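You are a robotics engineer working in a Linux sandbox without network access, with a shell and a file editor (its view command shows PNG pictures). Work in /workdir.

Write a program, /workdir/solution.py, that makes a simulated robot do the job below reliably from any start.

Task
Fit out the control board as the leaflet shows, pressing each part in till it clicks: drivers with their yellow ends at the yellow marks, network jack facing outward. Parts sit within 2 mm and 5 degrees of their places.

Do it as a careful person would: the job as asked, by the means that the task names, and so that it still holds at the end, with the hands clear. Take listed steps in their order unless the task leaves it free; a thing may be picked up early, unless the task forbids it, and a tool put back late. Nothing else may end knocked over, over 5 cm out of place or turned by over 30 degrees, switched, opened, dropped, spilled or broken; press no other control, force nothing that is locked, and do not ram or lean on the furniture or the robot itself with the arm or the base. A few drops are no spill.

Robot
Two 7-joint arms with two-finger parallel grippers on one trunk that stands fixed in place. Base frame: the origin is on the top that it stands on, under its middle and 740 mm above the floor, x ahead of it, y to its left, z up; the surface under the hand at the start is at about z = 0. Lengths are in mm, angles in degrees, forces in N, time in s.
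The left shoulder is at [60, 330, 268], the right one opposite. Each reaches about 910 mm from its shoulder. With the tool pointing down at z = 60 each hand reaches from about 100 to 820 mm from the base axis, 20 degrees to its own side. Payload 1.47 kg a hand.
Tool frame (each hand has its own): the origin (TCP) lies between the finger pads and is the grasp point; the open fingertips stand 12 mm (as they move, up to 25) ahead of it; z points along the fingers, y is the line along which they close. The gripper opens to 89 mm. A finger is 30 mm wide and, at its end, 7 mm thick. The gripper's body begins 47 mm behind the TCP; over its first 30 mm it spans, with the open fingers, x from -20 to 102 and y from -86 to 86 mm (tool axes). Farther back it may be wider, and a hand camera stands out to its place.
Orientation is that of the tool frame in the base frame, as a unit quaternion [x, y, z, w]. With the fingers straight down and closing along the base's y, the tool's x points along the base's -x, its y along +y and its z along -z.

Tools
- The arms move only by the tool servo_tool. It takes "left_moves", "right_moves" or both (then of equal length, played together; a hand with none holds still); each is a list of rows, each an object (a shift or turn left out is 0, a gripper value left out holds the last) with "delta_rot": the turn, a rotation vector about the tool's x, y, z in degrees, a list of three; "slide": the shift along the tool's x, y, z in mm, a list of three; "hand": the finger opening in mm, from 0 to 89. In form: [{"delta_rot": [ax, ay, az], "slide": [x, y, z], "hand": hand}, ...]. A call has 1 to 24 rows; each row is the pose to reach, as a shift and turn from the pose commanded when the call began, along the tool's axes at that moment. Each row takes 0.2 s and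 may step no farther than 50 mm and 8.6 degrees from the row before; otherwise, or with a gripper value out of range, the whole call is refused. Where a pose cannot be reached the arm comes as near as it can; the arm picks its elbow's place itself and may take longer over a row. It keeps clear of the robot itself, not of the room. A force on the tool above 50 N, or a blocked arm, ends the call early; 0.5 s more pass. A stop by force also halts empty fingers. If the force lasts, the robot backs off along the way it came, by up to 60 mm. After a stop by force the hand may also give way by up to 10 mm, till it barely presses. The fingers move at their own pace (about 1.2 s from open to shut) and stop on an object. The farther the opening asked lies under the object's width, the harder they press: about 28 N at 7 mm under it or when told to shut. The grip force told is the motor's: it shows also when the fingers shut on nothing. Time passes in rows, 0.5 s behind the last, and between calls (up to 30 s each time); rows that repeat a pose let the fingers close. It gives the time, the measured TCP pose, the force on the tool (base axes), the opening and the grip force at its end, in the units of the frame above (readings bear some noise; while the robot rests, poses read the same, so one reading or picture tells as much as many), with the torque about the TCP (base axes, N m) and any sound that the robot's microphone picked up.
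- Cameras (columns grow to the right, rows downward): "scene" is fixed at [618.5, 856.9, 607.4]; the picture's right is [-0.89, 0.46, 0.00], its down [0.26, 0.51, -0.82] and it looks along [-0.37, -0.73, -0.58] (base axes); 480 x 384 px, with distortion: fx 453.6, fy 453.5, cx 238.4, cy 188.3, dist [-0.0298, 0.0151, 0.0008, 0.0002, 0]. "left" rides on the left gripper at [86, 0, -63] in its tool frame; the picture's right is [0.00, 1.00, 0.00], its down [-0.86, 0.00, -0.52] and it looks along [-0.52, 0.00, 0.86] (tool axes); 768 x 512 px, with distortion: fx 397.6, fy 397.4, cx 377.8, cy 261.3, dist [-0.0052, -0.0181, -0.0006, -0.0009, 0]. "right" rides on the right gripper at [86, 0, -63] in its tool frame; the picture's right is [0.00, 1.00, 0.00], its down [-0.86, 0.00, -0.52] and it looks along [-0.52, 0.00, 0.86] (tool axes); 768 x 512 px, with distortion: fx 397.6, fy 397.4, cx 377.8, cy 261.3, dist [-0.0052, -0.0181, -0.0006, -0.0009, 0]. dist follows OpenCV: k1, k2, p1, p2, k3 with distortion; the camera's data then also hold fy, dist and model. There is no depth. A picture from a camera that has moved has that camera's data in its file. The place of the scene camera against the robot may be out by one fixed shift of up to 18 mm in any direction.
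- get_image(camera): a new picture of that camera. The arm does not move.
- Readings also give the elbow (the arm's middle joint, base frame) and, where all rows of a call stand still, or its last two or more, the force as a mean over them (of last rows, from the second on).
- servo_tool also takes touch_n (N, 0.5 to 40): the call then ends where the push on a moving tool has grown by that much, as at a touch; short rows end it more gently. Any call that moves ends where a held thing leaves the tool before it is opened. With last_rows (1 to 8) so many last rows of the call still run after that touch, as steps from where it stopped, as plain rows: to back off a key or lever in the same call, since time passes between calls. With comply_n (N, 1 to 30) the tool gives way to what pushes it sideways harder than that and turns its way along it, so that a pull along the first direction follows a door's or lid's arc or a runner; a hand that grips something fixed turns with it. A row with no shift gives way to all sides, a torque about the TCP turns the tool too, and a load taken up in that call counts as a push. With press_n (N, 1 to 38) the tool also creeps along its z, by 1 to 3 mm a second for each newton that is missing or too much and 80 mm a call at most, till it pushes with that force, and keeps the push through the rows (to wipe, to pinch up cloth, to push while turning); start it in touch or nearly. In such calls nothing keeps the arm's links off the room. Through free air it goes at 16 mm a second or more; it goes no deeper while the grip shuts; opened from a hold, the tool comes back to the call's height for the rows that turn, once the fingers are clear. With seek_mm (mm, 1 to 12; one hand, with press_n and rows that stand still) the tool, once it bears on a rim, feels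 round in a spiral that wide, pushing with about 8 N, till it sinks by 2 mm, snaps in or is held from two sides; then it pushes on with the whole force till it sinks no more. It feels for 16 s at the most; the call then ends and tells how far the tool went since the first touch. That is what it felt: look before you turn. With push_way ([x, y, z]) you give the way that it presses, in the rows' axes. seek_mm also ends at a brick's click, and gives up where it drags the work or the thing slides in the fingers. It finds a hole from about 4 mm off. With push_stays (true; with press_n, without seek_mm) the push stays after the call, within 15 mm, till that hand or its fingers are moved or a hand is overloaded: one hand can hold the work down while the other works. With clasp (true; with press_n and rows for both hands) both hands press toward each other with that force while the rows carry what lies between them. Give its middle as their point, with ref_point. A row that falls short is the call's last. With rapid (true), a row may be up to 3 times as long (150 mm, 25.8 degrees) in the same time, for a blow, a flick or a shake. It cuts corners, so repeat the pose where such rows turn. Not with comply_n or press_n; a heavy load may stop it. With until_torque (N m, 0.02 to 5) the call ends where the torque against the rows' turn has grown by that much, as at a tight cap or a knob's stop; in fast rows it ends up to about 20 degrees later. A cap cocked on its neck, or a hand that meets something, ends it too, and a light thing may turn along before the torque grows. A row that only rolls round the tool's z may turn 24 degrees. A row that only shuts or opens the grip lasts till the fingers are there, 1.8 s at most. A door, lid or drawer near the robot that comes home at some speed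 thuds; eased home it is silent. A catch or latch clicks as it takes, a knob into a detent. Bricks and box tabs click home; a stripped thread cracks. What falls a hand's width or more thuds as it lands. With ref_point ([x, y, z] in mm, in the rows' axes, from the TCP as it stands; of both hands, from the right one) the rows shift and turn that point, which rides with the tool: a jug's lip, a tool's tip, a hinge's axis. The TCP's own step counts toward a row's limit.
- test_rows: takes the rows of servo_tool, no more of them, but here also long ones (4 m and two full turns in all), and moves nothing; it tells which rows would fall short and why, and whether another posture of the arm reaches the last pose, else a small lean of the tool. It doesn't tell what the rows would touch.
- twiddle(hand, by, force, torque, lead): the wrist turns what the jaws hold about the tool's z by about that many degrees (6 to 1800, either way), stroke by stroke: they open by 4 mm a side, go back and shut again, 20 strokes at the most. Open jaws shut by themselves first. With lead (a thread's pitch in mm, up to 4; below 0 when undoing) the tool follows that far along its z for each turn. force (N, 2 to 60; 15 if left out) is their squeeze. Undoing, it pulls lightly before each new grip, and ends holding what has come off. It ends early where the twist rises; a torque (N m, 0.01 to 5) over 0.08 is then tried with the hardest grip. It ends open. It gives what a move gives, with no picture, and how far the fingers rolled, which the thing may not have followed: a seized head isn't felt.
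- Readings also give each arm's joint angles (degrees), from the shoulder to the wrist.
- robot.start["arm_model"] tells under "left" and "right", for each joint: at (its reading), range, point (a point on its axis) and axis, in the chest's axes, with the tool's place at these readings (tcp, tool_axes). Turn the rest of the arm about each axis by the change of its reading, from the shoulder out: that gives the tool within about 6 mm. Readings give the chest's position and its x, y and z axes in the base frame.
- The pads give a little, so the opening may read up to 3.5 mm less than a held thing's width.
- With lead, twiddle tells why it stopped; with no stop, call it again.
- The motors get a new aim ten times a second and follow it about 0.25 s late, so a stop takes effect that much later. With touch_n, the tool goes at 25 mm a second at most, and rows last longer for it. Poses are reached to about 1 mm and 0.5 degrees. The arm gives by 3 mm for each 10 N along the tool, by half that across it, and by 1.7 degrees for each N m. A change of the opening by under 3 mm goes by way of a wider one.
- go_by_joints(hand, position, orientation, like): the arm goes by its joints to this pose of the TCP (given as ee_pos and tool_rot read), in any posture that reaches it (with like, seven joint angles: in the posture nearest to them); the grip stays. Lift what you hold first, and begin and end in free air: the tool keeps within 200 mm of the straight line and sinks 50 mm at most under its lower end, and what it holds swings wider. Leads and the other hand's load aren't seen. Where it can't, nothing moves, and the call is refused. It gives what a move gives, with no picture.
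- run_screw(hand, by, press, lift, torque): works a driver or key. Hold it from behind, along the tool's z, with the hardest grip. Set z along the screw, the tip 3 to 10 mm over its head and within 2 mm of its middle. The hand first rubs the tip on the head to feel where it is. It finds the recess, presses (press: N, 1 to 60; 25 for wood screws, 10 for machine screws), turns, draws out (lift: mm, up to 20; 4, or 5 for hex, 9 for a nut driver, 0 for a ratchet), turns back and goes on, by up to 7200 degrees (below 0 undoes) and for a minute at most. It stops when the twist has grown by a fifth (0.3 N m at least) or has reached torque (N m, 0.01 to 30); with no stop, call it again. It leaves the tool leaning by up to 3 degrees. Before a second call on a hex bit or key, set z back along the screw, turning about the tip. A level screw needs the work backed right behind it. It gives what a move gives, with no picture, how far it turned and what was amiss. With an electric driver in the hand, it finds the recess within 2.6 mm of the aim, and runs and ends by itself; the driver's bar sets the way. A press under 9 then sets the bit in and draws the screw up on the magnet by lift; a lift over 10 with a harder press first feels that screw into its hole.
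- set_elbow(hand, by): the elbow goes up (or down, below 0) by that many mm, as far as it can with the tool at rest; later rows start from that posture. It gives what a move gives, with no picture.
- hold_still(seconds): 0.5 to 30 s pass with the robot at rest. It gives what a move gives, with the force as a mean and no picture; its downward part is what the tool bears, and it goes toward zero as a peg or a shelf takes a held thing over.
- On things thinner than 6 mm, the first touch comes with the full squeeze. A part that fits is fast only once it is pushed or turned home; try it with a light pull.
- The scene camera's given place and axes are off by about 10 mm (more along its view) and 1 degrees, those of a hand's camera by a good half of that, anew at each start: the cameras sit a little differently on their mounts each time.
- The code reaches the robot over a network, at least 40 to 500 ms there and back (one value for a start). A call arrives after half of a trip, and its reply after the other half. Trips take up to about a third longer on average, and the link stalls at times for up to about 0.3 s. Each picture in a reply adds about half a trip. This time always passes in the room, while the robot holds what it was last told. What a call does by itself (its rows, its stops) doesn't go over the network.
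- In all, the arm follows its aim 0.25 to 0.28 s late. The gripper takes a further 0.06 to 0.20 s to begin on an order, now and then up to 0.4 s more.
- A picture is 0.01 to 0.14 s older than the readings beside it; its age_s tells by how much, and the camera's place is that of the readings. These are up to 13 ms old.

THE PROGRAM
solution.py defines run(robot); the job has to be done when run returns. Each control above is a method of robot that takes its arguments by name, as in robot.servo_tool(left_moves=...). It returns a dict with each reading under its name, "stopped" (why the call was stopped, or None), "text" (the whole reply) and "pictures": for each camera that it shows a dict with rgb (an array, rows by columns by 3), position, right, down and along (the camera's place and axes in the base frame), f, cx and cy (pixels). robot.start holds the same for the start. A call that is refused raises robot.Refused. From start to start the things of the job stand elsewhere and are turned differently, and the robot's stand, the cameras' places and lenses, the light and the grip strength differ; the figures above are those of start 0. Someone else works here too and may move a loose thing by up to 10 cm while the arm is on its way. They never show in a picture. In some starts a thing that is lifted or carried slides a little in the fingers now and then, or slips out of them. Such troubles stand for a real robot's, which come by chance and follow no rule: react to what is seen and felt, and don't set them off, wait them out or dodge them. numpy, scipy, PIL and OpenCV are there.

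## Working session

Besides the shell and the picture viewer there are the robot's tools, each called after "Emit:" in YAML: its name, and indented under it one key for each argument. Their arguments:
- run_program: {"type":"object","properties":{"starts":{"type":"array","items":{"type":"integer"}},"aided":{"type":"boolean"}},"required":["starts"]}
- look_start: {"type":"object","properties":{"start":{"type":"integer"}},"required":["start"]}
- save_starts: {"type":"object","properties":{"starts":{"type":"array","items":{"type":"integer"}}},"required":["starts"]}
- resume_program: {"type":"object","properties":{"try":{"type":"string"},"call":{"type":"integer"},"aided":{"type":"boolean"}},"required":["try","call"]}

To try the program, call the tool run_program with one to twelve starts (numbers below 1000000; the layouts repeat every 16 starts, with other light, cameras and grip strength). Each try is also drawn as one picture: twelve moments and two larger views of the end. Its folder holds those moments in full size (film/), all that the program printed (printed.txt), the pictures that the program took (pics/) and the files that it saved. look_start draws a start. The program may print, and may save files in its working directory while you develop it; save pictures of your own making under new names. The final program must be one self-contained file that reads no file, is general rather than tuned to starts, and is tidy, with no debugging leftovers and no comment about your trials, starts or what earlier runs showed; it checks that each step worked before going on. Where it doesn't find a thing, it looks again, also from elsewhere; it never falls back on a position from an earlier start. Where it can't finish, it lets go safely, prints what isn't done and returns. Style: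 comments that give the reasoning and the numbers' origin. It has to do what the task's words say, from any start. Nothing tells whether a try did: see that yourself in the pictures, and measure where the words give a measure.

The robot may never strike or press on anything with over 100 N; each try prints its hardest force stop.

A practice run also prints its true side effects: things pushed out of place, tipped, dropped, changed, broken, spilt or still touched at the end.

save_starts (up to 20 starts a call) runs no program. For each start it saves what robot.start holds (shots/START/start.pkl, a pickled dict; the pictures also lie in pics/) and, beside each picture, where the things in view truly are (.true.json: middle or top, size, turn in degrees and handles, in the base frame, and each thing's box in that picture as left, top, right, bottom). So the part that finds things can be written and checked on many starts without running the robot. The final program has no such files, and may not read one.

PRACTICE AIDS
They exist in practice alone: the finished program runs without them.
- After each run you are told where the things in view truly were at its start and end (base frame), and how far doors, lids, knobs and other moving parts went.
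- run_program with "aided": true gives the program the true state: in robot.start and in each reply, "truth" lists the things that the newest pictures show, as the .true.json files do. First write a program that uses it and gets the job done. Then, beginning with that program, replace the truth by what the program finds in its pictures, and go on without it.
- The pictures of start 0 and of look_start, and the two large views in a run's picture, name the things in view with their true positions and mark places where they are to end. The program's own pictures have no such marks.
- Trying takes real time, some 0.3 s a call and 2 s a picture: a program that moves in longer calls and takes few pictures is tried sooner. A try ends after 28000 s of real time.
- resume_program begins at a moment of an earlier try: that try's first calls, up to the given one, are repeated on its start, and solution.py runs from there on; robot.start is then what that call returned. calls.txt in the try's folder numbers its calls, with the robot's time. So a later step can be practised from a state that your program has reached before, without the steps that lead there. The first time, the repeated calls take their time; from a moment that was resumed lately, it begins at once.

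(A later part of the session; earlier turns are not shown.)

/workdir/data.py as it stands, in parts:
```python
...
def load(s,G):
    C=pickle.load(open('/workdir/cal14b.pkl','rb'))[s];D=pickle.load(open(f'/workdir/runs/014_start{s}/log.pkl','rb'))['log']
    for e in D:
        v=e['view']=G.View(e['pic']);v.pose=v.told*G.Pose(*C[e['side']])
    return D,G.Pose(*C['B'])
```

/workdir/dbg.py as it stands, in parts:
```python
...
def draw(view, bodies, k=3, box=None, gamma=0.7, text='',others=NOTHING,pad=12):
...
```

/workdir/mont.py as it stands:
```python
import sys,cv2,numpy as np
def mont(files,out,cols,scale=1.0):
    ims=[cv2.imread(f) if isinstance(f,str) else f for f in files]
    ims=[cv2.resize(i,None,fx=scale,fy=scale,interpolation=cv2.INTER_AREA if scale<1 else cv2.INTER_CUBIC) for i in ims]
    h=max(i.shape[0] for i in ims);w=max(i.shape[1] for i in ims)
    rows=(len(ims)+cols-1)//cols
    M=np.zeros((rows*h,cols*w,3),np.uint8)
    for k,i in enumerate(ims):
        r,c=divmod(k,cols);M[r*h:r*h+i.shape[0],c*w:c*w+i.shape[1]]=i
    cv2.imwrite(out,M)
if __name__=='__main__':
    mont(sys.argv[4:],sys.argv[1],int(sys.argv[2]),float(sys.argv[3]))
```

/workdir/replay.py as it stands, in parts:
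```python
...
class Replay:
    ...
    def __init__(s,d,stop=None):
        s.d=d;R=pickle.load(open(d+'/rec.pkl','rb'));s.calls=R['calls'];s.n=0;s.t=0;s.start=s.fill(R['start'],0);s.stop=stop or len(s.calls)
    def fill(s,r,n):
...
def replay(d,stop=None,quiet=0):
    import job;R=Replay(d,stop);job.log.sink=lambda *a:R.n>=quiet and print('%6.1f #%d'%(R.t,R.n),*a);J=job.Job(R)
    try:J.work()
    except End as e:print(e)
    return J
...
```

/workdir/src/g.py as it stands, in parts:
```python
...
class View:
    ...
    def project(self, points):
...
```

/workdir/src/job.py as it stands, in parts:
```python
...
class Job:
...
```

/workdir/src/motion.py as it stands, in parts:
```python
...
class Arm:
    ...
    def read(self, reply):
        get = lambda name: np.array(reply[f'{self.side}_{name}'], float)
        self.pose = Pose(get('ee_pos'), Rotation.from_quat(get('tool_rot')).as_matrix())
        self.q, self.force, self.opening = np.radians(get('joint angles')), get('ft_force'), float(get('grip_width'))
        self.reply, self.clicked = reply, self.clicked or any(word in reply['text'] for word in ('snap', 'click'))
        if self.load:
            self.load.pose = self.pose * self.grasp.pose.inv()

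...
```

```bash
cd /workdir && cut -c1-330 runs/019_start0/log.txt | grep -v '   each'
```

```text
   8.3 #5 board [[348.6 216.   15.7] [-135.2   -0.3    0.1] score 20088 area 20232 support 0.92, [348.7 216.2  15.5] [44.8  0.6  0. ] score 14650 area 19925 support 0.59]
   8.3 #5 survey 343 140
  13.2 #7 survey 212 113
  15.9 #9 survey 99 39
  15.9 #9 calibrated 3 3 [353.9 219.5  15.6] [-134.9   -0.     0. ] [array([ 4.11,  1.82, -0.16,  0.26,  0.28, -0.13]), array([0., 0., 0., 0., 0., 0.])] [0.25 0.15 0.46 0.26 0.05 0.12]
  15.9 #9 fixture [495.   89.9   5.4] [-133.5   -0.   -29.6] score 60222 area 77825 support 0.59
  15.9 #9 fixture [194.9  88.4   0. ] [-134.9    0.    -0. ] score 16802 area 15637 support 0.96
  44.6 #29 calibrated 11 11 [354.1 219.2  15.6] [-135.    0.    0.] [array([ 3.92,  1.8 ,  0.28,  0.25,  0.3 , -0.13]), array([-0.41, -1.77, 14.87, -0.07, -0.23, -0.36])] [0.44 0.36 0.63 0.16 0.15 0.14]
  44.6 #29 fixture [496.3  89.8   5.4] [-133.9   -0.   -29.6] score 59825 area 78448 support 0.59
  44.6 #29 fixture [194.9  88.6   0. ] [-134.9    0.    -0. ] score 16856 area 15636 support 0.96
  44.6 #29 hints 162 [([610.0, 319.0, 9.0], 'blue driver'), ([64.0, 110.0, 11.0], 'terminal block'), ([265.0, 369.0, 9.0], 'blue driver'), ([320.0, 30.0, 11.0], 'terminal block'), ([454.0, 204.0, 9.0], 'red driver'), ([222.0, 266.0, 9.0], 'red driver'), ([285.0, 290.0, 9.0], 'blue fuse'), ([407.0, 169.0, 9.0], 'blue driver'), ([
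  44.6 #29 ===== blue driver (-57, 24, 2.4)
  52.5 #33 identify [271.72 371.44   8.81] blue driver [265.2 372.    0.1] [-110.7    0.     0. ] score 938 area 793 support 0.64
  59.5 #37 identify [451.74 206.56   8.96] red driver [454.  208.7  -0.2] [84.7  0.  -0. ] score 828 area 633 support 0.71
  59.5 #37 plan blue driver (3.3, 'l c0.9 w15.3 a175 b11.4 lev2.2 sp5 tilt7 tcp[ 0.   3.  35.3] q[ -9. -22.   0. 175.  -6.  33. 156.]', False, 'l c2.3 w15.3 a175 b11.4 lev2.2 sp5 tilt7 tcp[ 0.   3.  35.3] q[ 16.   3.   0. 145.  -6.  38. 155.]')
  68.9 #40 confirm blue driver [-0.26 -0.32  0.35  0.5  -0.23  0.62] off 0.50 score 318 area 268 support 0.81
  80.9 #49 closed left 15.0 15.3 [0.55 0.   0.66] [-0.1 -0.4 -0.1]
  85.5 #53 refit (array([ 0.38,  0.15,  0.21,  0.37, -0.87,  0.14]), 288, 250, 0.79) (array([2.57, 0.19, 0.37, 0.27, 5.35, 0.47]), 295, 248, 0.81) 
  94.8 #59 entry 6.0 [-0.31 -0.14  7.85  0.17 -0.09 -0.01] [ 0.4  0.1 -0.2]
  97.0 #60    >> servo_tool ['heard: snap', "stopped in row 6 (left hand): the force on the tool changed by as much as was asked; the commanded pose now lies on the row's line, as far along as the tool got"]
  97.0 #60 pressed [ 0.39 -0.64 -0.05 -0.08 -0.1  -0.  ] [ 0.  -0.1  1.5] True stopped in row 6 (left hand): the force on the tool changed by as much as was asked; the commanded pose now lies on the row's line, as far along as the tool got
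  97.9 #61 eased [ 0.29 -0.54  0.05 -0.02 -0.25 -0.01] [ 1.7 -1.2 -1.5]
 100.6 #64 confirm blue driver [ 0.02 -0.1   0.15 -0.08 -0.21  0.19] off 0.13 score 403 area 263 support 0.85
 100.6 #64 ===== blue driver (-27, 24, 2.4)
 107.2 #68 identify [613.29 310.06   8.95] blue driver [612.  310.    0.3] [-2.  0.  0.] score 805 area 648 support 0.84
 115.8 #72 identify [409.91 170.65   9.22] network module [405.1 165.5  -0. ] [39.6  0.  -0. ] score 1149 area 1207 support 0.72
 115.8 #72 plan blue driver (3.1, 'l c0.8 w14.0 a131 b10.3 lev0.0 sp5 tilt0 tcp[ 0.  -8.7 35.9] q[  3.  31.   0. 109.  -0.  41.  91.]', False, 'l c2.4 w14.0 a131 b10.3 lev0.0 sp3 tilt0 tcp[ 0.  -8.7 35.9] q[ 18.  -4.   0. 155.  -0.  29. -27.]')
 120.9 #74 confirm blue driver [ 0.14 -0.64  0.5   0.45 -0.31 -0.17] off 0.89 score 329 area 214 support 0.87
 128.3 #79 closed left 14.0 14.0 [-0.19 -0.    0.08] [-0.4  0.4  0.6]
 133.9 #83 refit (array([-0.19,  0.04, -0.19,  0.03,  0.49, -0.12]), 232, 217, 0.81) (array([ 0.14, -0.19, -0.38,  0.66,  3.3 ,  0.11]), 257, 218, 0.86) SLID
 142.4 #89 entry 6.0 [-0.84 -0.22  7.69  0.27 -0.34 -0.02] [0.9 0.4 0.3]
 144.6 #90    >> servo_tool ['heard: snap', "stopped in row 6 (left hand): the force on the tool changed by as much as was asked; the commanded pose now lies on the row's line, as far along as the tool got"]
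 144.6 #90 pressed [-0.44 -0.02  0.49  0.22 -0.44 -0.17] [-0.1  0.3  0.5] True stopped in row 6 (left hand): the force on the tool changed by as much as was asked; the commanded pose now lies on the row's line, as far along as the tool got
 145.6 #91 eased [-0.44 -0.02  0.49  0.33 -0.49 -0.17] [-0.2 -0.3  0.3]
 148.3 #94 confirm blue driver [-0.58  0.22  0.52  0.09 -0.02 -0.01] off 0.80 score 342 area 209 support 0.90
 148.3 #94 ===== blue driver (3, 24, 2.4)
 155.2 #98 identify [487.24 367.34   9.02] blue driver [485.1 362.7   0.3] [-51.  -0.   0.] score 763 area 609 support 0.86
 155.2 #98 plan blue driver (3.1, 'l c0.8 w14.0 a131 b10.3 lev0.0 sp5 tilt0 tcp[ 0.  -8.7 35.9] q[  -4.   11.    0.  140.   -0.   29. -145.]', False, 'l c2.4 w14.0 a131 b10.3 lev0.0 sp3 tilt0 tcp[ 0.  -8.7 35.9] q[ 22.  -6.   0. 158.  -0.  28. 157.]')
 159.1 #100 confirm blue driver [ 0.22  0.21  0.03  0.29  0.12 -0.38] off 0.27 score 330 area 223 support 0.87
 166.5 #105 closed left 14.1 14.0 [ 0.09 -0.    0.15] [ 0.3  0.3 -0.1]
 175.7 #109 refit (array([-0.17,  0.05, -0.11,  0.2 ,  0.69,  0.15]), 214, 240, 0.67) (array([-1.88, -0.01,  2.11, -0.18,  1.85, -0.24]), 237, 247, 0.63) 
 184.1 #115 entry 6.0 [-0.22  0.16  8.47 -0.02  0.04 -0.16] [ 0.4 -0.8 -0.9]
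 186.2 #116    >> servo_tool ['heard: snap', "stopped in row 6 (left hand): the force on the tool changed by as much as was asked; the commanded pose now lies on the row's line, as far along as the tool got"]
 186.2 #116 pressed [-0.02 -0.24  0.47  0.08 -0.01 -0.16] [0.5 0.2 0.3] True stopped in row 6 (left hand): the force on the tool changed by as much as was asked; the commanded pose now lies on the row's line, as far along as the tool got
 187.1 #117 eased [-0.02 -0.34  0.47  0.13  0.1  -0.26] [0.  0.3 0. ]
 189.8 #120 confirm blue driver [ 0.05 -0.24  0.83 -0.22 -0.8   0.52] off 0.59 score 331 area 228 support 0.78
 189.8 #120 ===== red driver (33, 24, 2.4)
 189.8 #120 plan red driver (3.9, 'l c1.5 w14.0 a131 b10.2 lev0.0 sp5 tilt0 tcp[ 0.  -8.7 35.9] q[ 17.  12.   0. 139.  -0.  29.  12.]', False, 'l c2.4 w14.0 a131 b10.2 lev0.0 sp3 tilt0 tcp[ 0.  -8.7 35.9] q[ 27.  -8.   0. 160.  -0.  28. 162.]')
 194.9 #122 confirm red driver [-0.69 -0.33  0.29 -0.18 -0.07  0.46] off 0.81 score 365 area 225 support 0.96
 207.9 #132 closed left 14.2 14.0 [ 0.05 -0.   -0.67] [0.1 0.4 0.2]
 214.1 #136 refit (array([-0.03,  0.23,  0.03,  0.37,  0.14, -0.02]), 170, 240, 0.56) (array([-5.99,  0.16,  5.63, -0.  ,  3.36,  0.35]), 237, 239, 0.42) SLID
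 222.4 #142 entry 6.0 [-0.25  0.5   8.14  0.05  0.36  0.21] [ 0.1 -0.9  0.2]
 224.6 #143    >> servo_tool ["stopped in row 6 (left hand): the force on the tool changed by as much as was asked; the commanded pose now lies on the row's line, as far along as the tool got"]
 224.6 #143 pressed [-0.05  0.4   0.64  0.05  0.36  0.21] [ 0.1 -0.9  1.2] False stopped in row 6 (left hand): the force on the tool changed by as much as was asked; the commanded pose now lies on the row's line, as far along as the tool got
 225.9 #144 again [ 2.05 -1.6  -0.76 -0.12 -0.06  0.11] [-4.   0.4 16.4] False None ["left joints allow a turn about the tool's z of: [360.0, -20.0]"]
 227.1 #145 TROUBLE the left hand did not arrive: out of reach
 231.2 #147 refit (array([ 0.17, -0.24,  0.09, -0.42, -0.59,  0.14]), 170, 242, 0.51) (array([ -8.73,  -0.25,   1.52,  -0.6 , -15.52,  -0.34]), 253, 222, 0.5) SLID
 241.8 #154 identify [256.14 -24.19   8.99] red driver [256.7 -28.6   0.3] [30. -0.  0.] score 874 area 656 support 0.85
 241.8 #154 plan red driver (3.1, 'l c0.8 w14.0 a131 b10.3 lev0.0 sp5 tilt0 tcp[ 0.  -8.7 35.9] q[ 61.  11.   0. 140.  -0.  29.   1.]', False, 'l c2.4 w14.0 a131 b10.3 lev0.0 sp3 tilt0 tcp[ 0.  -8.7 35.9] q[ 27.  -8.   0. 160.  -0.  28. 162.]')
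 247.4 #156 confirm red driver [-0.12  0.25 -0.32 -0.66 -0.76 -0.25] off 0.22 score 369 area 218 support 0.96
 252.3 #159 closed left 14.1 14.0 [-0.21  0.   -0.07] [ 0.  -0.5 -0.2]
 258.7 #163 refit (array([-0.11,  0.01, -0.05,  0.21,  0.34,  0.08]), 272, 241, 0.71) (array([-2.52, -0.17,  3.14,  0.23,  2.05,  0.2 ]), 287, 241, 0.6) 
 267.1 #169 entry 6.0 [-0.44  0.04  8.34  0.19 -0.27  0.02] [0.1 0.4 0.2]
 269.3 #170    >> servo_tool ['heard: snap', "stopped in row 6 (left hand): the force on the tool changed by as much as was asked; the commanded pose now lies on the row's line, as far along as the tool got"]
 269.3 #170 pressed [-0.24 -0.66  0.24  0.09 -0.23  0.02] [1.1 0.3 0.2] True stopped in row 6 (left hand): the force on the tool changed by as much as was asked; the commanded pose now lies on the row's line, as far along as the tool got
 270.2 #171 eased [-0.24 -0.66  0.24  0.09 -0.23  0.02] [-0.1 -1.   0.6]
 272.7 #174 confirm red driver [ 0.37 -0.52  0.26 -0.44 -0.92  0.67] off 0.56 score 311 area 227 support 0.74
 272.7 #174 ===== network module (-8, -26, 2.4)
 272.7 #174 plan network module (2.8, 'l c1.0 w15.7 a262 b12.3 lev2.5 sp5 tilt0 tcp[ 0.  -7.  36.1] q[ 26.   7.   0. 146.  -0.  27. 156.]', False, 'l c1.7 w15.7 a262 b12.3 lev2.5 sp5 tilt0 tcp[ 0.  -7.  36.1] q[ 16. -14.   0. 165.  -0.  28. -29.]')
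 276.9 #176 confirm network module [ 0.28 -0.35 -0.36 -0.19  1.24  0.58] off 0.41 score 682 area 630 support 0.82
 288.6 #184 closed left 16.4 15.7 [ 0.28  0.   -0.12] [ 0.3 -1.1 -0.4]
 295.4 #188 refit (array([ 0.06, -0.26,  0.02, -0.25, -0.1 , -0.15]), 383, 491, 0.68) (array([-5.84,  0.02,  4.1 ,  0.17, -8.99,  0.11]), 423, 509, 0.65) 
 299.4 #190 entry 6.5 [ 0.08 -0.04  8.78 -0.05  0.1   0.14] [ 0.9  0.6 -0.6]
 301.1 #191    >> servo_tool ["stopped in row 5 (left hand): the force on the tool changed by as much as was asked; the commanded pose now lies on the row's line, as far along as the tool got"]
 301.1 #191 pressed [ 0.28 -0.54  5.38  0.1   0.16  0.14] [0.1 0.  1.4] False stopped in row 5 (left hand): the force on the tool changed by as much as was asked; the commanded pose now lies on the row's line, as far along as the tool got
 307.0 #192    >> servo_tool ['the left tool went since the first touch: [-0.7, 0.7, -5.8]', 'heard: snap', 'stopped in row 3 (left hand): it sank and bears again, or is held from two sides; the commanded pose is now the measured one']
 307.0 #192 again [-0.22  0.16 -0.52 -0.67 -0.51 -0.37] [-1.1  0.   1.3] True stopped in row 3 (left hand): it sank and bears again, or is held from two sides; the commanded pose is now the measured one ["left joints allow a turn about the tool's z of: [190.0, -240.0]", 'the left tool went since the first touch: [-0.7, 0.7, -5.8
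 307.9 #193 eased [-0.22  0.16 -0.52 -0.67 -0.51 -0.37] [-0.8  0.3  0.7]
 310.4 #196 confirm network module [-0.34  0.03 -0.68 -1.23 -1.05 -0.13] off 0.33 score 413 area 629 support 0.85
 310.4 #196 ===== blue fuse (-48, -28, 2.9)
 315.7 #200 identify [274.78 293.22   7.45] blue fuse [269.5 278.6   2. ] [56.5 88.   0. ] score 335 area 568 support 0.92
 321.9 #204 identify [221.24 265.54   8.96] red fuse [220.3 278.2   1.9] [-103.6   88.    -0. ] score 600 area 549 support 0.87
 321.9 #204 plan blue fuse (10.3, 'r c5.3 w18.4 a11 b2.4 lev0.5 sp5 tilt7 tcp[-26.1   0.   -0.7] q[70. 53.  0. 70.  2. 64. 13.]', array([  31.,  -23.,    0.,  160.,   35.,   44., -115.]), 'l c2.6 w4.7 a92 b4.9 lev0.0 sp5 tilt0 tcp[ 0.  0. 39.] q[ 10. -10.   0. 160.  -0.  29. 145.]')
 329.2 #207 confirm blue fuse [ 0.34 -0.25  0.25  0.69  0.49 -0.23] off 0.50 score 159 area 274 support 0.98
 340.6 #215 closed right 18.4 18.4 [ 0.08 -0.    0.64] [ 0.6 -0.4  1.6]
 346.5 #219 refit (array([0.44, 0.23, 0.34, 0.04, 1.7 , 0.26]), 140, 237, 0.6) (array([0.37, 0.63, 0.36, 0.06, 0.44, 0.34]), 148, 239, 0.98) 
 346.5 #219 TROUBLE the left arm finds no clear way
 351.2 #222 refit (array([-0.06,  0.55,  0.06,  0.23,  0.12,  0.1 ]), 113, 237, 0.93) (array([ 0.56,  0.54, -0.83,  0.  , -1.46, -0.11]), 118, 241, 0.85) 
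 354.6 #223    >> servo_tool ["stopped in row 2 (right hand): the force on the tool changed by as much as was asked; the commanded pose now lies on the row's line, as far along as the tool got"]
 365.6 #232 identify [292.43 -97.09   8.96] blue fuse [ 284.6 -108.4    1.8] [59.9 88.1 -0. ] score 612 area 567 support 0.85
 365.6 #232 plan blue fuse (7.6, 'r c3.0 w18.4 a12 b2.6 lev0.4 sp5 tilt0 tcp[-24.6   0.   -3.7] q[ 44.  -3.   0. 161.   0.  21. -16.]', array([  28.,  -22.,    0.,  160.,   40.,   45., -121.]), 'l c2.1 w4.7 a128 b6.5 lev0.0 sp5 tilt0 tcp[ 0.   3.5 37.4] q[ 11.  -9.   0. 160.  -0.  29. 146.]')
 372.1 #235 confirm blue fuse [ 0.29  0.09 -0.16  0.11 -0.45  0.19] off 0.31 score 306 area 298 support 0.98
 378.2 #239 closed right 18.5 18.4 [-0.09  0.    0.21] [ 0.  -0.6  1.3]
 383.5 #243 refit (array([-0.22,  0.51, -0.34,  0.05, -0.12,  0.04]), 165, 257, 0.94) (array([-0.31,  0.57, -0.47,  0.12, -0.96, -0.51]), 159, 258, 0.85) 
 388.1 #246 refit (array([-0.34, -0.05,  0.28,  0.21, -0.87,  0.03]), 272, 357, 0.81) (array([-0.38, -0.05,  0.24,  0.28, -1.09,  0.02]), 275, 358, 0.81) 
 397.1 #252 closed left 5.3 4.7 [0.08 0.   0.05] [-0.3 -1.1 -0.5]
 402.8 #256 refused it found no way there; nothing moved [370.6 270.5 100.9] [135.   0. 180.] [-58. -38.   3.  -6.  -6. 106.  59.]
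 405.2 #258 refused it found no way there; nothing moved [370.6 270.5 100.9] [135.   0. 180.] [-35. -19.   7.  -3.  -3.  53.  29.]
 410.0 #260 refit (array([-0.01,  0.16, -0.  ,  0.2 , -0.11,  0.13]), 22, 99, 0.59) (array([ 1.72,  0.28, -2.17, -0.22,  2.83,  0.24]), 32, 99, 0.74) 
 418.4 #266 entry 6.5 [-0.68  0.5   8.76 -0.05 -0.13 -0.04] [1.  0.2 0.9]
 420.1 #267    >> servo_tool ["stopped in row 5 (left hand): the force on the tool changed by as much as was asked; the commanded pose now lies on the row's line, as far along as the tool got"]
 420.1 #267 pressed [-0.08  0.1   5.86 -0.01 -0.03  0.47] [-1.4  1.7  2.2] False stopped in row 5 (left hand): the force on the tool changed by as much as was asked; the commanded pose now lies on the row's line, as far along as the tool got
 424.3 #268    >> servo_tool ['the left tool went since the first touch: [-0.1, 0.3, -5.3]', 'heard: snap', 'stopped in row 3 (left hand): it sank and bears again, or is held from two sides; the commanded pose is now the measured one']
 424.3 #268 again [0.02 0.2  0.06 0.15 0.65 0.07] [-1.  -0.1  1.2] True stopped in row 3 (left hand): it sank and bears again, or is held from two sides; the commanded pose is now the measured one ["left joints allow a turn about the tool's z of: [360.0, -30.0]", 'the left tool went since the first touch: [-0.1, 0.3, -5.3]', 'he
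 425.3 #269 eased [0.02 0.2  0.06 0.11 0.55 0.07] [-1.   0.1  1. ]
 428.0 #272 confirm blue fuse [ 0.1  -0.06  0.19 -0.28 -0.39 -1.64] off 0.26 score 57 area 100 support 0.61
 428.0 #272 ===== red fuse (-68, -28, 2.9)
 428.0 #272 plan red fuse (8.1, 'r c3.0 w18.4 a12 b2.6 lev0.4 sp5 tilt0 tcp[-24.6   0.   -3.7] q[75. 46.  0. 85. -0. 50. -1.]', array([ 28., -22.,   0., 159.,  40.,  45.,  59.]), 'l c2.6 w4.7 a128 b6.5 lev0.0 sp3 tilt0 tcp[ 0.   3.5 37.4] q[  8.  -7.   0. 158.  -0.  29. 143.]')
< truncated lines 109-134 >
... -0.04,  0.15]), 560, 1089, 0.65) (array([-2.37, -0.03,  1.78,  0.  , -4.53,  0.22]), 576, 1097, 0.7) 
 555.1 #349 entry 22.0 [-0.21  0.12 23.86  0.08 -0.02  0.17] [0.1 0.  0.1]
 557.1 #350    >> servo_tool ["stopped in row 6 (left hand): the force on the tool changed by as much as was asked; the commanded pose now lies on the row's line, as far along as the tool got"]
 557.1 #350 pressed [ 1.29 -0.28 17.96  0.09 -0.02  0.28] [-0.7  0.7  1.8] False stopped in row 6 (left hand): the force on the tool changed by as much as was asked; the commanded pose now lies on the row's line, as far along as the tool got
 574.4 #351    >> servo_tool ['the left tool went since the first touch: [-1.3, 0.8, -0.2]']
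 574.4 #351 again [-0.41  0.52 17.86  0.23 -0.23 -2.45] [-2.4  1.  10.5] False None ["left joints allow a turn about the tool's z of: [50.0, -350.0]", 'the left tool went since the first touch: [-1.3, 0.8, -0.2]']
 575.4 #353 refit (array([-0.27, -0.15, -0.05, -0.34,  0.38,  0.09]), 401, 1088, 0.61) (array([-7.29,  0.03,  4.14,  0.06, -4.12, -0.15]), 496, 1101, 0.57) 
 583.2 #359 entry 22.0 [-0.05  0.24 23.13  0.32 -0.15  0.08] [-0.9 -0.3  0. ]
 585.1 #360    >> servo_tool ["stopped in row 6 (left hand): the force on the tool changed by as much as was asked; the commanded pose now lies on the row's line, as far along as the tool got"]
 585.1 #360 pressed [ 0.45 -0.26 17.83  0.66 -0.37  0.18] [0.  0.8 1.2] False stopped in row 6 (left hand): the force on the tool changed by as much as was asked; the commanded pose now lies on the row's line, as far along as the tool got
 596.3 #361    >> servo_tool ['the left tool went since the first touch: [1.4, -0.1, -12.5]', 'stopped in row 3 (left hand): it sank and bears again, or is held from two sides; the commanded pose is now the measured one']
 596.3 #361 again [ 2.15  0.04  5.23  1.81 -1.    1.15] [0.4 0.8 0.6] False stopped in row 3 (left hand): it sank and bears again, or is held from two sides; the commanded pose is now the measured one ["left joints allow a turn about the tool's z of: [50.0, -310.0]", 'the left tool went since the first touch: [1.4, -0.1, -12.5]'
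 597.5 #362 TROUBLE the fuse cover does not click in
 604.0 #364 refit (array([ 0.33, -0.09,  0.2 , -0.21, -0.83,  0.06]), 486, 1090, 0.56) (array([-3.06, -0.31, 11.49, -0.06,  6.7 ,  0.04]), 727, 1083, 0.54) SLID
 614.2 #371 identify [402.16  89.41  14.66] fuse cover [402.3  89.3  -0. ] [-63.9   0.    0. ] score 1728 area 2374 support 0.77
 614.2 #371 twin [506.5129013357, -1544.6265580486731]
 614.2 #371 plan fuse cover (2.4, 'l c0.7 w27.5 a420 b13.5 lev0.2 sp5 tilt0 tcp[-0.   0.  36.6] q[ 35.  11.   0. 140.  -0.  29. 151.]', False, 'l c1.7 w27.5 a420 b13.5 lev0.2 sp5 tilt0 tcp[-0.   0.  36.6] q[   9.   -7.    0.  159.   -0.   28. -126.]')
 623.0 #373 confirm fuse cover [ 0.31 -0.04 -1.24  0.54 -0.33  0.65] off 0.50 score 930 area 1119 support 0.85
 632.6 #380 closed left 27.5 27.5 [ 0.04  0.   -0.25] [-0.7 -0.8  2.8]
 641.3 #384 refit (array([-0.18,  0.07, -0.3 , -0.03,  0.32,  0.08]), 454, 1073, 0.77) (array([-5.89,  0.01,  4.47,  0.19, -3.09,  0.2 ]), 569, 1089, 0.57) SLID
 648.9 #390 entry 22.0 [-1.38 -0.2  23.52 -0.02 -0.04 -0.01] [ 0.8  0.1 -0.3]
 650.9 #391    >> servo_tool ["stopped in row 6 (left hand): the force on the tool changed by as much as was asked; the commanded pose now lies on the row's line, as far along as the tool got"]
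 650.9 #391 pressed [-0.18 -0.1  18.22  0.18 -0.21  0.35] [ 0.6 -0.1  1.8] False stopped in row 6 (left hand): the force on the tool changed by as much as was asked; the commanded pose now lies on the row's line, as far along as the tool got
 660.2 #392    >> servo_tool ['the left tool went since the first touch: [2.6, 1.8, -12.4]', 'stopped in row 3 (left hand): it sank and bears again, or is held from two sides; the commanded pose is now the measured one']
 660.2 #392 again [ 2.12  1.5   5.62  1.06 -0.83  0.35] [-0.6  0.8  3.2] False stopped in row 3 (left hand): it sank and bears again, or is held from two sides; the commanded pose is now the measured one ["left joints allow a turn about the tool's z of: [50.0, -310.0]", 'the left tool went since the first touch: [2.6, 1.8, -12.4
 661.3 #394 refit (array([-0.06,  0.2 , -0.05,  0.35, -0.14,  0.04]), 470, 1091, 0.38) (array([-12.59,  -0.31,   5.11,   0.36, -17.39,   0.06]), 611, 1083, 0.58) SLID
 664.3 #396 entry 22.0 [-0.03  0.18 23.92 -0.1  -0.13  0.08] [0.1 0.3 0. ]
 667.7 #397    >> servo_tool ["stopped in row 12 (left hand): the force on the tool changed by as much as was asked; the commanded pose now lies on the row's line, as far along as the tool got"]
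 667.7 #397 pressed [ 1.27 -0.42  0.42 -0.1  -0.13  0.08] [-0.6 -1.   2.3] False stopped in row 12 (left hand): the force on the tool changed by as much as was asked; the commanded pose now lies on the row's line, as far along as the tool got
 669.1 #398 again [ 1.17 -0.82 -0.08  0.08 -0.56  0.06] [-3.4  3.3 23. ] False None ["left joints allow a turn about the tool's z of: [20.0, -320.0]"]
 670.3 #399 TROUBLE the left hand did not arrive: out of reach
 677.4 #401 refit (array([ 0.36, -0.04,  0.29, -0.21, -1.14,  0.  ]), 947, 1077, 0.36) (array([ 7.15,  0.46, -2.23,  0.21, 11.06,  0.37]), 1012, 1100, 0.58) 
 688.8 #408 identify [383.66 115.52  14.63] fuse cover [383.5 116.4  -0.1] [-54.  -0.  -0.] score 1990 area 2366 support 0.60
 688.8 #408 twin [1068.1592662023477, -419.46499311711705]
 688.8 #408 plan fuse cover (2.4, 'l c0.7 w27.5 a420 b13.5 lev0.2 sp5 tilt0 tcp[ 0.   0.  36.6] q[ 33.   7.   0. 146.   0.  27. 159.]', False, 'l c1.7 w27.5 a420 b13.5 lev0.2 sp5 tilt0 tcp[ 0.   0.  36.6] q[  9.  -7.   0. 160.  -0.  28.  54.]')
 699.3 #410 confirm fuse cover [ 0.64 -0.44 -0.9   0.89 -0.26 -0.46] off 0.44 score 932 area 1120 support 0.90
 710.4 #418 closed left 27.7 27.5 [-0.4   0.   -0.11] [ 0.5 -0.8  0.3]
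 715.8 #422 refit (array([-0.03,  0.16, -0.08,  0.13,  0.62,  0.11]), -266, 1073, 0.79) (array([0.02, 0.16, 0.42, 0.23, 1.32, 0.06]), -266, 1071, 0.74) 
 723.6 #428 entry 22.0 [ 0.27  0.08 23.46 -0.02  0.07 -0.06] [-1.1 -0.3 -0.3]
 727.0 #429    >> servo_tool ['heard: snap', "stopped in row 12 (left hand): the force on the tool changed by as much as was asked; the commanded pose now lies on the row's line, as far along as the tool got"]
 727.0 #429 pressed [-0.53 -0.32 -0.14  0.38 -0.01 -0.06] [ 0.2 -0.5  1.7] True stopped in row 12 (left hand): the force on the tool changed by as much as was asked; the commanded pose now lies on the row's line, as far along as the tool got
 727.9 #430 eased [-0.53 -0.32 -0.14  0.38 -0.01 -0.06] [-1.9 -4.5  1.2]
 730.6 #433 confirm fuse cover [-0.58 -0.32 -0.9   0.56 -0.53  0.03] off 0.34 score 36 area 1121 support 0.88
 730.6 #433 ===== terminal block (34, -34, 1.4)
 737.9 #437 identify [320.99  34.21  11.  ] terminal block [322.5  33.4   0.1] [110.   0.   0.] score 586 area 589 support 0.77
 737.9 #437 twin [249.2831661219327, 100.19784169895922]
 737.9 #437 plan terminal block (2.2, 'l c0.7 w12.8 a168 b10.3 lev0.1 sp5 tilt0 tcp[-0.  -0.  36.1] q[ 48.   8.   0. 144.   0.  28. 158.]', False, 'l c1.5 w12.8 a168 b10.3 lev0.1 sp5 tilt0 tcp[-0.  -0.  36.1] q[  24.  -18.    0.  169.    0.   29. -111.]')
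 745.5 #439 confirm terminal block [ 0.33 -0.4   0.43 -1.25 -0.23 -0.13] off 0.45 score 310 area 281 support 0.89
 756.3 #447 closed left 13.2 12.8 [-0.01 -0.    0.14] [-0.6 -0.5 -0.8]
 764.8 #451 refit (array([-0.08,  0.11, -0.01,  0.03,  0.05,  0.03]), 211, 296, 0.58) (array([-2.83,  0.22,  2.47,  0.37, -0.41, -0.7 ]), 198, 296, 0.64) 
 773.3 #457 entry 8.0 [ 0.01  0.79 10.05 -0.01 -0.1   0.17] [-1.4 -0.3  0.3]
 775.1 #458    >> servo_tool ["stopped in row 5 (left hand): the force on the tool changed by as much as was asked; the commanded pose now lies on the row's line, as far along as the tool got"]
 775.1 #458 pressed [-0.09  0.19  5.95 -0.01 -0.1   0.17] [ 0.   0.5 -0.2] False stopped in row 5 (left hand): the force on the tool changed by as much as was asked; the commanded pose now lies on the row's line, as far along as the tool got
 777.1 #459    >> servo_tool ['the left tool went since the first touch: [-0.2, 0.0, -0.8]', 'heard: snap', 'stopped in row 3 (left hand): it sank and bears again, or is held from two sides; the commanded pose is now the measured one']
 777.1 #459 again [-0.09  0.19 -0.15  0.11  0.2   0.02] [0.2 0.1 0.9] True stopped in row 3 (left hand): it sank and bears again, or is held from two sides; the commanded pose is now the measured one ["left joints allow a turn about the tool's z of: [110.0, -320.0]", 'the left tool went since the first touch: [-0.2, 0.0, -0.8]',
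 778.1 #460 eased [-0.09  0.19 -0.15  0.11  0.2   0.02] [0.3 0.8 1. ]
 780.8 #463 confirm terminal block [-0.16  0.57 -0.37  0.4  -0.24  0.32] off 0.50 score 146 area 263 support 0.93
 780.8 #463 ===== terminal block (64, -34, 1.4)
 789.4 #468 identify [ 73.21 107.9   10.92] terminal block [ 72.  107.4   0.1] [-111.    0.    0.] score 554 area 609 support 0.82
 789.4 #468 twin [250.3585546202114, 112.59887895213245]
 789.4 #468 plan terminal block (3.0, 'r c0.8 w12.8 a160 b10.3 lev0.2 sp5 tilt7 tcp[-3.1 -0.  36.5] q[ 88.  18.   0. 129.   3.  41.  16.]', False, 'r c2.0 w12.8 a160 b10.3 lev0.2 sp5 tilt7 tcp[-3.1 -0.  36.5] q[66. 37.  0. 93.  3. 56. 19.]')
 796.8 #471 confirm terminal block [ 0.49 -0.25  0.27 -0.82  0.57 -0.83] off 0.63 score 282 area 296 support 0.89
 803.9 #476 closed right 13.0 12.8 [-0.   -0.   -0.26] [ 0.   0.2 -0.1]
 809.0 #481 refit (array([ 0.14, -0.07,  0.14, -0.08, -0.4 , -0.04]), 127, 292, 0.33) (array([-8.16,  0.11,  6.52,  0.88, -2.5 ,  0.4 ]), 184, 295, 0.55) SLID
 817.2 #487 entry 8.0 [-0.47  0.36 10.47  0.33  0.33 -0.38] [-0.1  0.7  1. ]
 819.2 #488    >> servo_tool ["stopped in row 6 (right hand): the force on the tool changed by as much as was asked; the commanded pose now lies on the row's line, as far along as the tool got"]
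 819.2 #488 pressed [-0.27  0.06  4.37  0.16  0.13 -0.47] [-0.5 -0.7  0.7] False stopped in row 6 (right hand): the force on the tool changed by as much as was asked; the commanded pose now lies on the row's line, as far along as the tool got
 830.6 #489    >> servo_tool ['the right tool went since the first touch: [-0.7, -1.8, -1.6]', 'heard: pop', 'stopped in row 3 (right hand): it sank and bears again, or is held from two sides; the commanded pose is now the measured one']
 830.6 #489 again [-0.57 -1.24  2.87  2.96 -1.81 -0.51] [-0.5 -0.5  1.7] False stopped in row 3 (right hand): it sank and bears again, or is held from two sides; the commanded pose is now the measured one ["right joints allow a turn about the tool's z of: [180.0, -230.0]", 'the right tool went since the first touch: [-0.7, -1.8,
 831.8 #491 refit (array([-0.01, -0.07, -0.05, -0.15, -0.58, -0.08]), 200, 295, 0.47) (array([ 5.54,  0.11, -4.28, -0.05,  2.06, -0.23]), 243, 293, 0.75) SLID
 834.8 #492    >> servo_tool ["stopped in row 2 (right hand): the force on the tool changed by as much as was asked; the commanded pose now lies on the row's line, as far along as the tool got"]
 834.8 #492 TROUBLE the right hand did not arrive: stopped in row 2 (right hand): the force on the tool changed by as much as was asked; the commanded pose now lies on the row's line, as far along as the tool got
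 837.5 #495 refit (array([-0.04, -0.04, -0.05, -0.3 ,  0.17,  0.02]), 208, 293, 0.65) (array([ 3.87,  0.03, -2.79,  0.03,  2.91,  0.06]), 216, 290, 0.58) 
 840.6 #496    >> servo_tool ["stopped in row 2 (right hand): the force on the tool changed by as much as was asked; the commanded pose now lies on the row's line, as far along as the tool got"]
 851.5 #504 identify [320.64  65.38  11.45] terminal block [322.   67.7   5.3] [-121.2   -0.7    0.1] score 502 area 573 support 0.60
 851.5 #504 twin [-101.5896137003196, -182.39885177897145]
 851.5 #504 plan terminal block (2.0, 'l c0.7 w12.8 a168 b10.3 lev0.1 sp5 tilt0 tcp[ 0.3 -0.  36.2] q[ 45.   3.   0. 150.  -0.  27. 104.]', False, 'l c1.4 w12.8 a168 b10.3 lev0.1 sp5 tilt1 tcp[ 0.3 -0.  36.2] q[ 31. -20.   0. 171.  -1.  29.  77.]')
 859.7 #506 confirm terminal block [-0.5   0.59 -0.32  1.05  0.77  0.89] off 0.50 score 256 area 282 support 0.52
 859.7 #506 TROUBLE something new lies next to the terminal block
 865.2 #510 identify [309.38  49.78  11.15] terminal block [312.2  52.    0. ] [-121.4   -0.     0. ] score 512 area 506 support 0.87
 865.2 #510 twin [267.1211475868586, 129.1814807899575]
 865.2 #510 plan terminal block (3.8, 'l c1.1 w12.8 a88 b6.1 lev0.3 sp5 tilt7 tcp[-3.3 -0.  41. ] q[ 43.   2.   0. 151.  15.  27. -92.]', False, 'l c2.7 w12.8 a88 b6.1 lev0.3 sp5 tilt6 tcp[-3.3 -0.  41. ] q[  27.  -19.    0.  168.   11.   33. -118.]')
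 869.7 #512 confirm terminal block [ 0.11 -0.29 -0.02 -1.23 -1.09  1.06] off 0.32 score 169 area 248 support 0.49
 880.9 #520 closed left 13.5 12.8 [-0.22 -0.    0.46] [-0.1  0.  -0.6]
 884.7 #524 refit (array([-0.02,  0.06,  0.01, -0.  ,  0.21,  0.02]), 39, 292, 0.49) (array([-2.1 ,  0.14,  3.3 , -0.02,  2.19, -0.05]), 63, 294, 0.62) 
 887.6 #525    >> servo_tool ["stopped in row 2 (left hand): the force on the tool changed by as much as was asked; the commanded pose now lies on the row's line, as far along as the tool got"]
 887.6 #525 TROUBLE the left hand did not arrive: stopped in row 2 (left hand): the force on the tool changed by as much as was asked; the commanded pose now lies on the row's line, as far along as the tool got
 894.0 #527 refit (array([-0.04, -0.03, -0.  , -0.04,  0.47, -0.01]), 200, 292, 0.4) (array([-8.3 , -0.14,  7.83,  0.44, -1.58, -0.18]), 279, 284, 0.65) SLID
 899.4 #530 plan terminal block (2.0, 'l c0.7 w12.8 a168 b10.3 lev0.1 sp5 tilt0 tcp[ 0.  -0.  36.1] q[ 48.   5.   0. 149.  -0.  26. 106.]', False, 'l c1.3 w12.8 a168 b10.3 lev0.1 sp5 tilt0 tcp[ 0.  -0.  36.1] q[ 30. -20.   0. 171.  -0.  29.  75.]')
 904.3 #532 confirm terminal block [-0.15 -0.64  0.08 -0.78  0.56 -0.49] off 0.44 score 314 area 281 support 0.89
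 920.5 #544 closed left 13.0 12.8 [-1.08  0.    0.31] [ 0.  -0.7 -0.4]
 924.4 #548 refit (array([-0.05, -0.26, -0.02, -0.23,  0.58, -0.1 ]), 264, 296, 0.73) (array([-4.24, -0.36,  2.67, -0.08, -2.38, -0.13]), 270, 296, 0.68) 
 927.1 #549 entry 8.0 [-0.14  0.   10.12 -0.14 -0.23  0.26] [-0.2  0.1  0.3]
 929.2 #550    >> servo_tool ['heard: snap', "stopped in row 6 (left hand): the force on the tool changed by as much as was asked; the commanded pose now lies on the row's line, as far along as the tool got"]
 929.2 #550 pressed [-0.74  0.3  -0.28  0.01 -0.3   0.05] [0.8 0.1 1.1] True stopped in row 6 (left hand): the force on the tool changed by as much as was asked; the commanded pose now lies on the row's line, as far along as the tool got
 930.2 #551 eased [-0.74  0.3  -0.28 -0.03 -0.19  0.05] [-0.4 -0.2  0.4]
 932.9 #554 confirm terminal block [-0.48 -0.18  0.48 -1.38  0.22 -0.21] off 0.61 score 168 area 263 support 0.93
 936.8 #555 END cpu 74 mem 215
```

View /workdir/runs/019_start0/film.png

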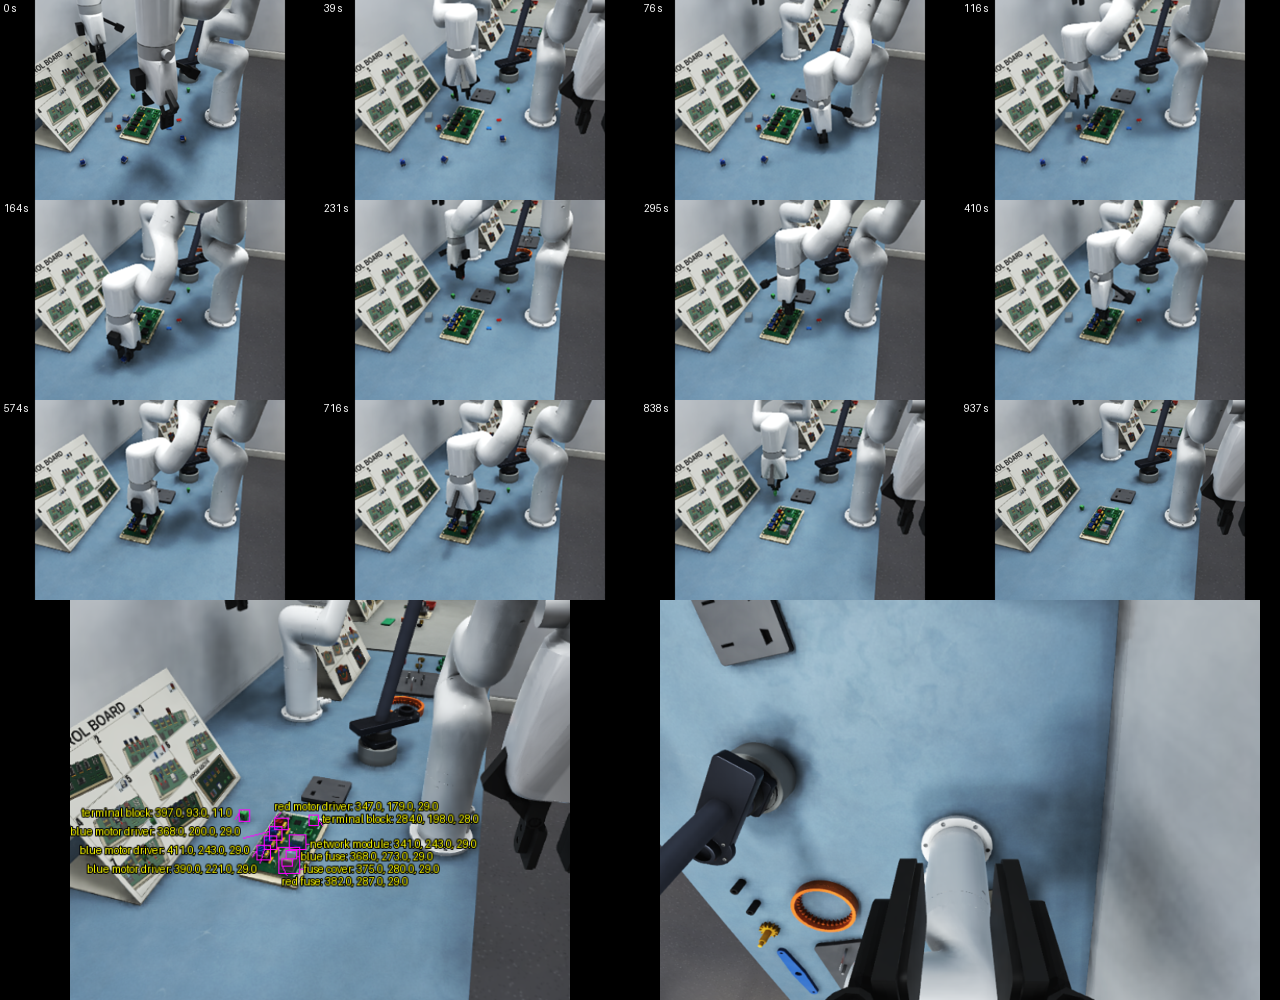

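```bash
cd /workdir && cat > t2.py <<'E'
from replay import *
import job
from job import *
from dbg import draw
from mont import mont
ims=[]
old=Job.refit
def refit(self,arm,photos):
    p0=arm.load.pose;old(self,arm,photos);p1=arm.load.pose;ph=photos[-1]
    c=ph.project(arm.load.middle).astype(int);box=(max(c[0]-90,0),max(c[1]-80,0),c[0]+90,c[1]+80)
    ims.append(draw(ph,[(arm.load.shape,p0)],1.7,box,text='#%d prior'%self.robot.n,others=ph.robot))
Job.refit=refit
replay(sys.argv[1],quiet=9999)
mont(ims[:30],'v/a.png',5)
E
time python t2.py runs/019_start0
```

```text
[ WARN:0@0.517] global loadsave.cpp:275 findDecoder imread_('runs/019_start0/pics/005_left.png'): can't open/read file: check file path/integrity
Traceback (most recent call last):
  File "/workdir/t2.py", line 13, in <module>
    replay(sys.argv[1],quiet=9999)
    ~~~~~~^^^^^^^^^^^^^^^^^^^^^^^^
  File "/workdir/replay.py", line 22, in replay
    try:J.work()
        ~~~~~~^^
  File "/workdir/src/job.py", line 314, in work
    self.get_bearings()
    ~~~~~~~~~~~~~~~~~^^
  File "/workdir/src/job.py", line 85, in get_bearings
    photos.append(self.look_at(np.array(target), 480, [photo for _, photo in photos], self.arms[:1]))
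                  ~~~~~~~~~~~~^^^^^^^^^^^^^^^^^^^^^^^^^^^^^^^^^^^^^^^^^^^^^^^^^^^^^^^^^^^^^^^^^^^^^^
  File "/workdir/src/job.py", line 64, in look_at
    return self.visit([(cost + 3 * hidden(ring, camera.p, solids).mean() + 9 * hidden(ring, camera.p, self.blockers(arm, q)).mean(), arm, q, camera)
           ~~~~~~~~~~^^^^^^^^^^^^^^^^^^^^^^^^^^^^^^^^^^^^^^^^^^^^^^^^^^^^^^^^^^^^^^^^^^^^^^^^^^^^^^^^^^^^^^^^^^^^^^^^^^^^^^^^^^^^^^^^^^^^^^^^^^^^^^^
  File "/workdir/src/job.py", line 50, in visit
    return arm, self.snap(arm)
                ~~~~~~~~~^^^^^
  File "/workdir/src/job.py", line 18, in snap
    picture = self.robot.get_image(camera=arm.side)['pictures'][arm.side]
              ~~~~~~~~~~~~~~~~~~~~^^^^^^^^^^^^^^^^^
  File "/workdir/replay.py", line 18, in call
    s.t=r.get('time',s.t);return s.fill(r,s.n)
                                 ~~~~~~^^^^^^^
  File "/workdir/replay.py", line 10, in fill
    r=dict(r);r['pictures']={k:dict(v,rgb=cv2.imread(f'{s.d}/pics/{n:03d}_{k}.png')[...,::-1].copy()) for k,v in r['pictures'].items()};return r
                                          ~~~~~~~~~~~~~~~~~~~~~~~~~~~~~~~~~~~~~~~~~^^^^^^^^^^
TypeError: 'NoneType' object is not subscriptable

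real	0m1.175s
user	0m0.525s
sys	0m0.117s
```

View /workdir/v/a.png

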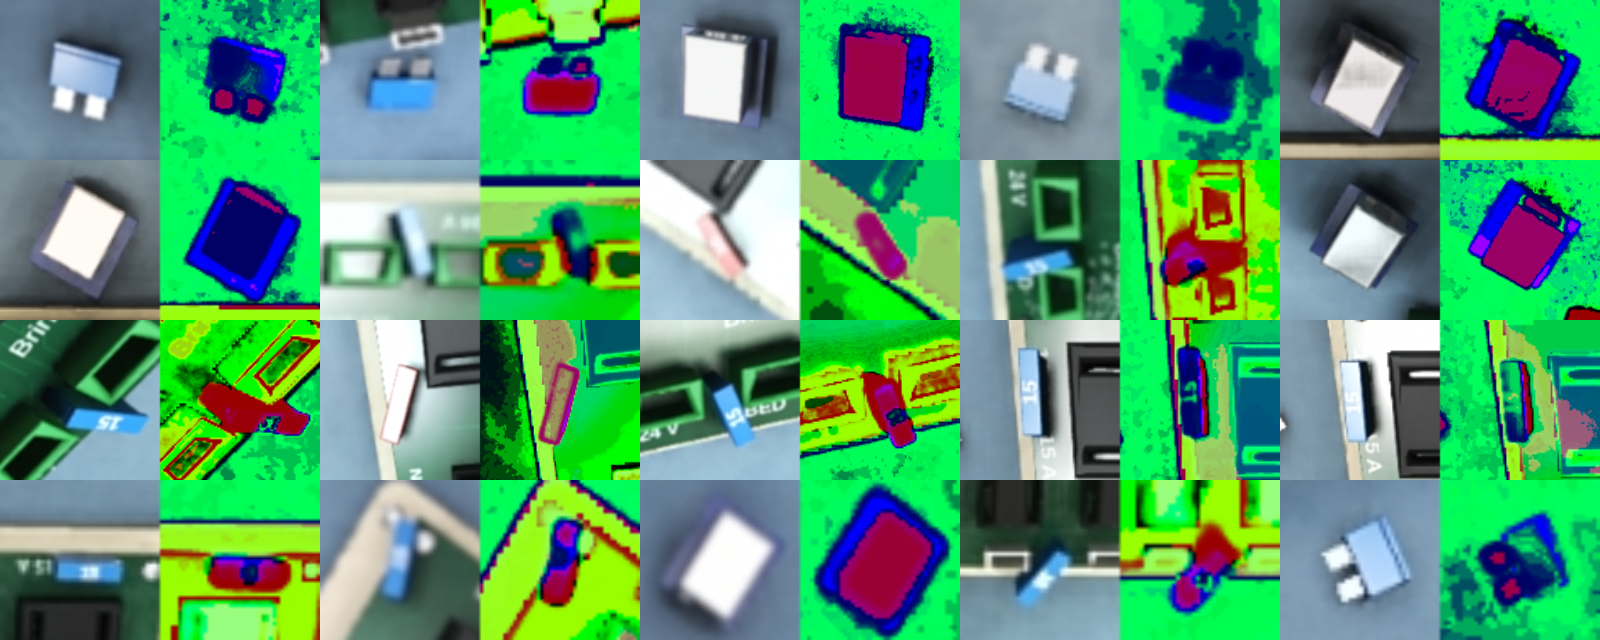

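```bash
cd /workdir && ls runs/019_start0/pics | head -12; ls runs/019_start0/pics/*.png | wc -l; grep -c get_image runs/019_start0/calls.txt; head -8 runs/019_start0/calls.txt; df -h /workdir | tail -1; du -sh runs/019_start0
```

```text
000_left.json
000_left.png
000_right.json
000_right.png
000_scene.json
000_scene.png
006_left.json
006_left.png
009_left.json
009_left.png
011_left.json
011_left.png
105
102
1 1.3 s servo_tool
2 3.0 s servo_tool
3 6.6 s go_by_joints
4 8.3 s go_by_joints
5 8.6 s get_image
6 13.2 s go_by_joints
7 13.4 s get_image
8 15.9 s go_by_joints
/dev/vda        252G  3.0G   79G   4% /
53M	runs/019_start0
```

```bash
cd /workdir && python - <<'E'
s=open('replay.py').read()
s=s.replace("s.d=d;R=","s.d=d;import glob;s.files=sorted(glob.glob(d+'/pics/*.png'),key=lambda f:int(f.split('/')[-1].split('_')[0]))[3:];s.k=0;R=")
s=s.replace("""r=dict(r);r['pictures']={k:dict(v,rgb=cv2.imread(f'{s.d}/pics/{n:03d}_{k}.png')[...,::-1].copy()) for k,v in r['pictures'].items()};return r""",
"""r=dict(r);P={}
        for k,v in r['pictures'].items():
            if n:f=s.files[s.k];s.k+=1;assert k in f
            else:f=f'{s.d}/pics/000_{k}.png'
            P[k]=dict(v,rgb=cv2.imread(f)[...,::-1].copy());s.file=f
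        r['pictures']=P;return r""")
open('replay.py','w').write(s)
E
rm v/a.png; time python t2.py runs/019_start0
```

```text
real	1m15.595s
user	1m14.451s
sys	0m0.534s
```

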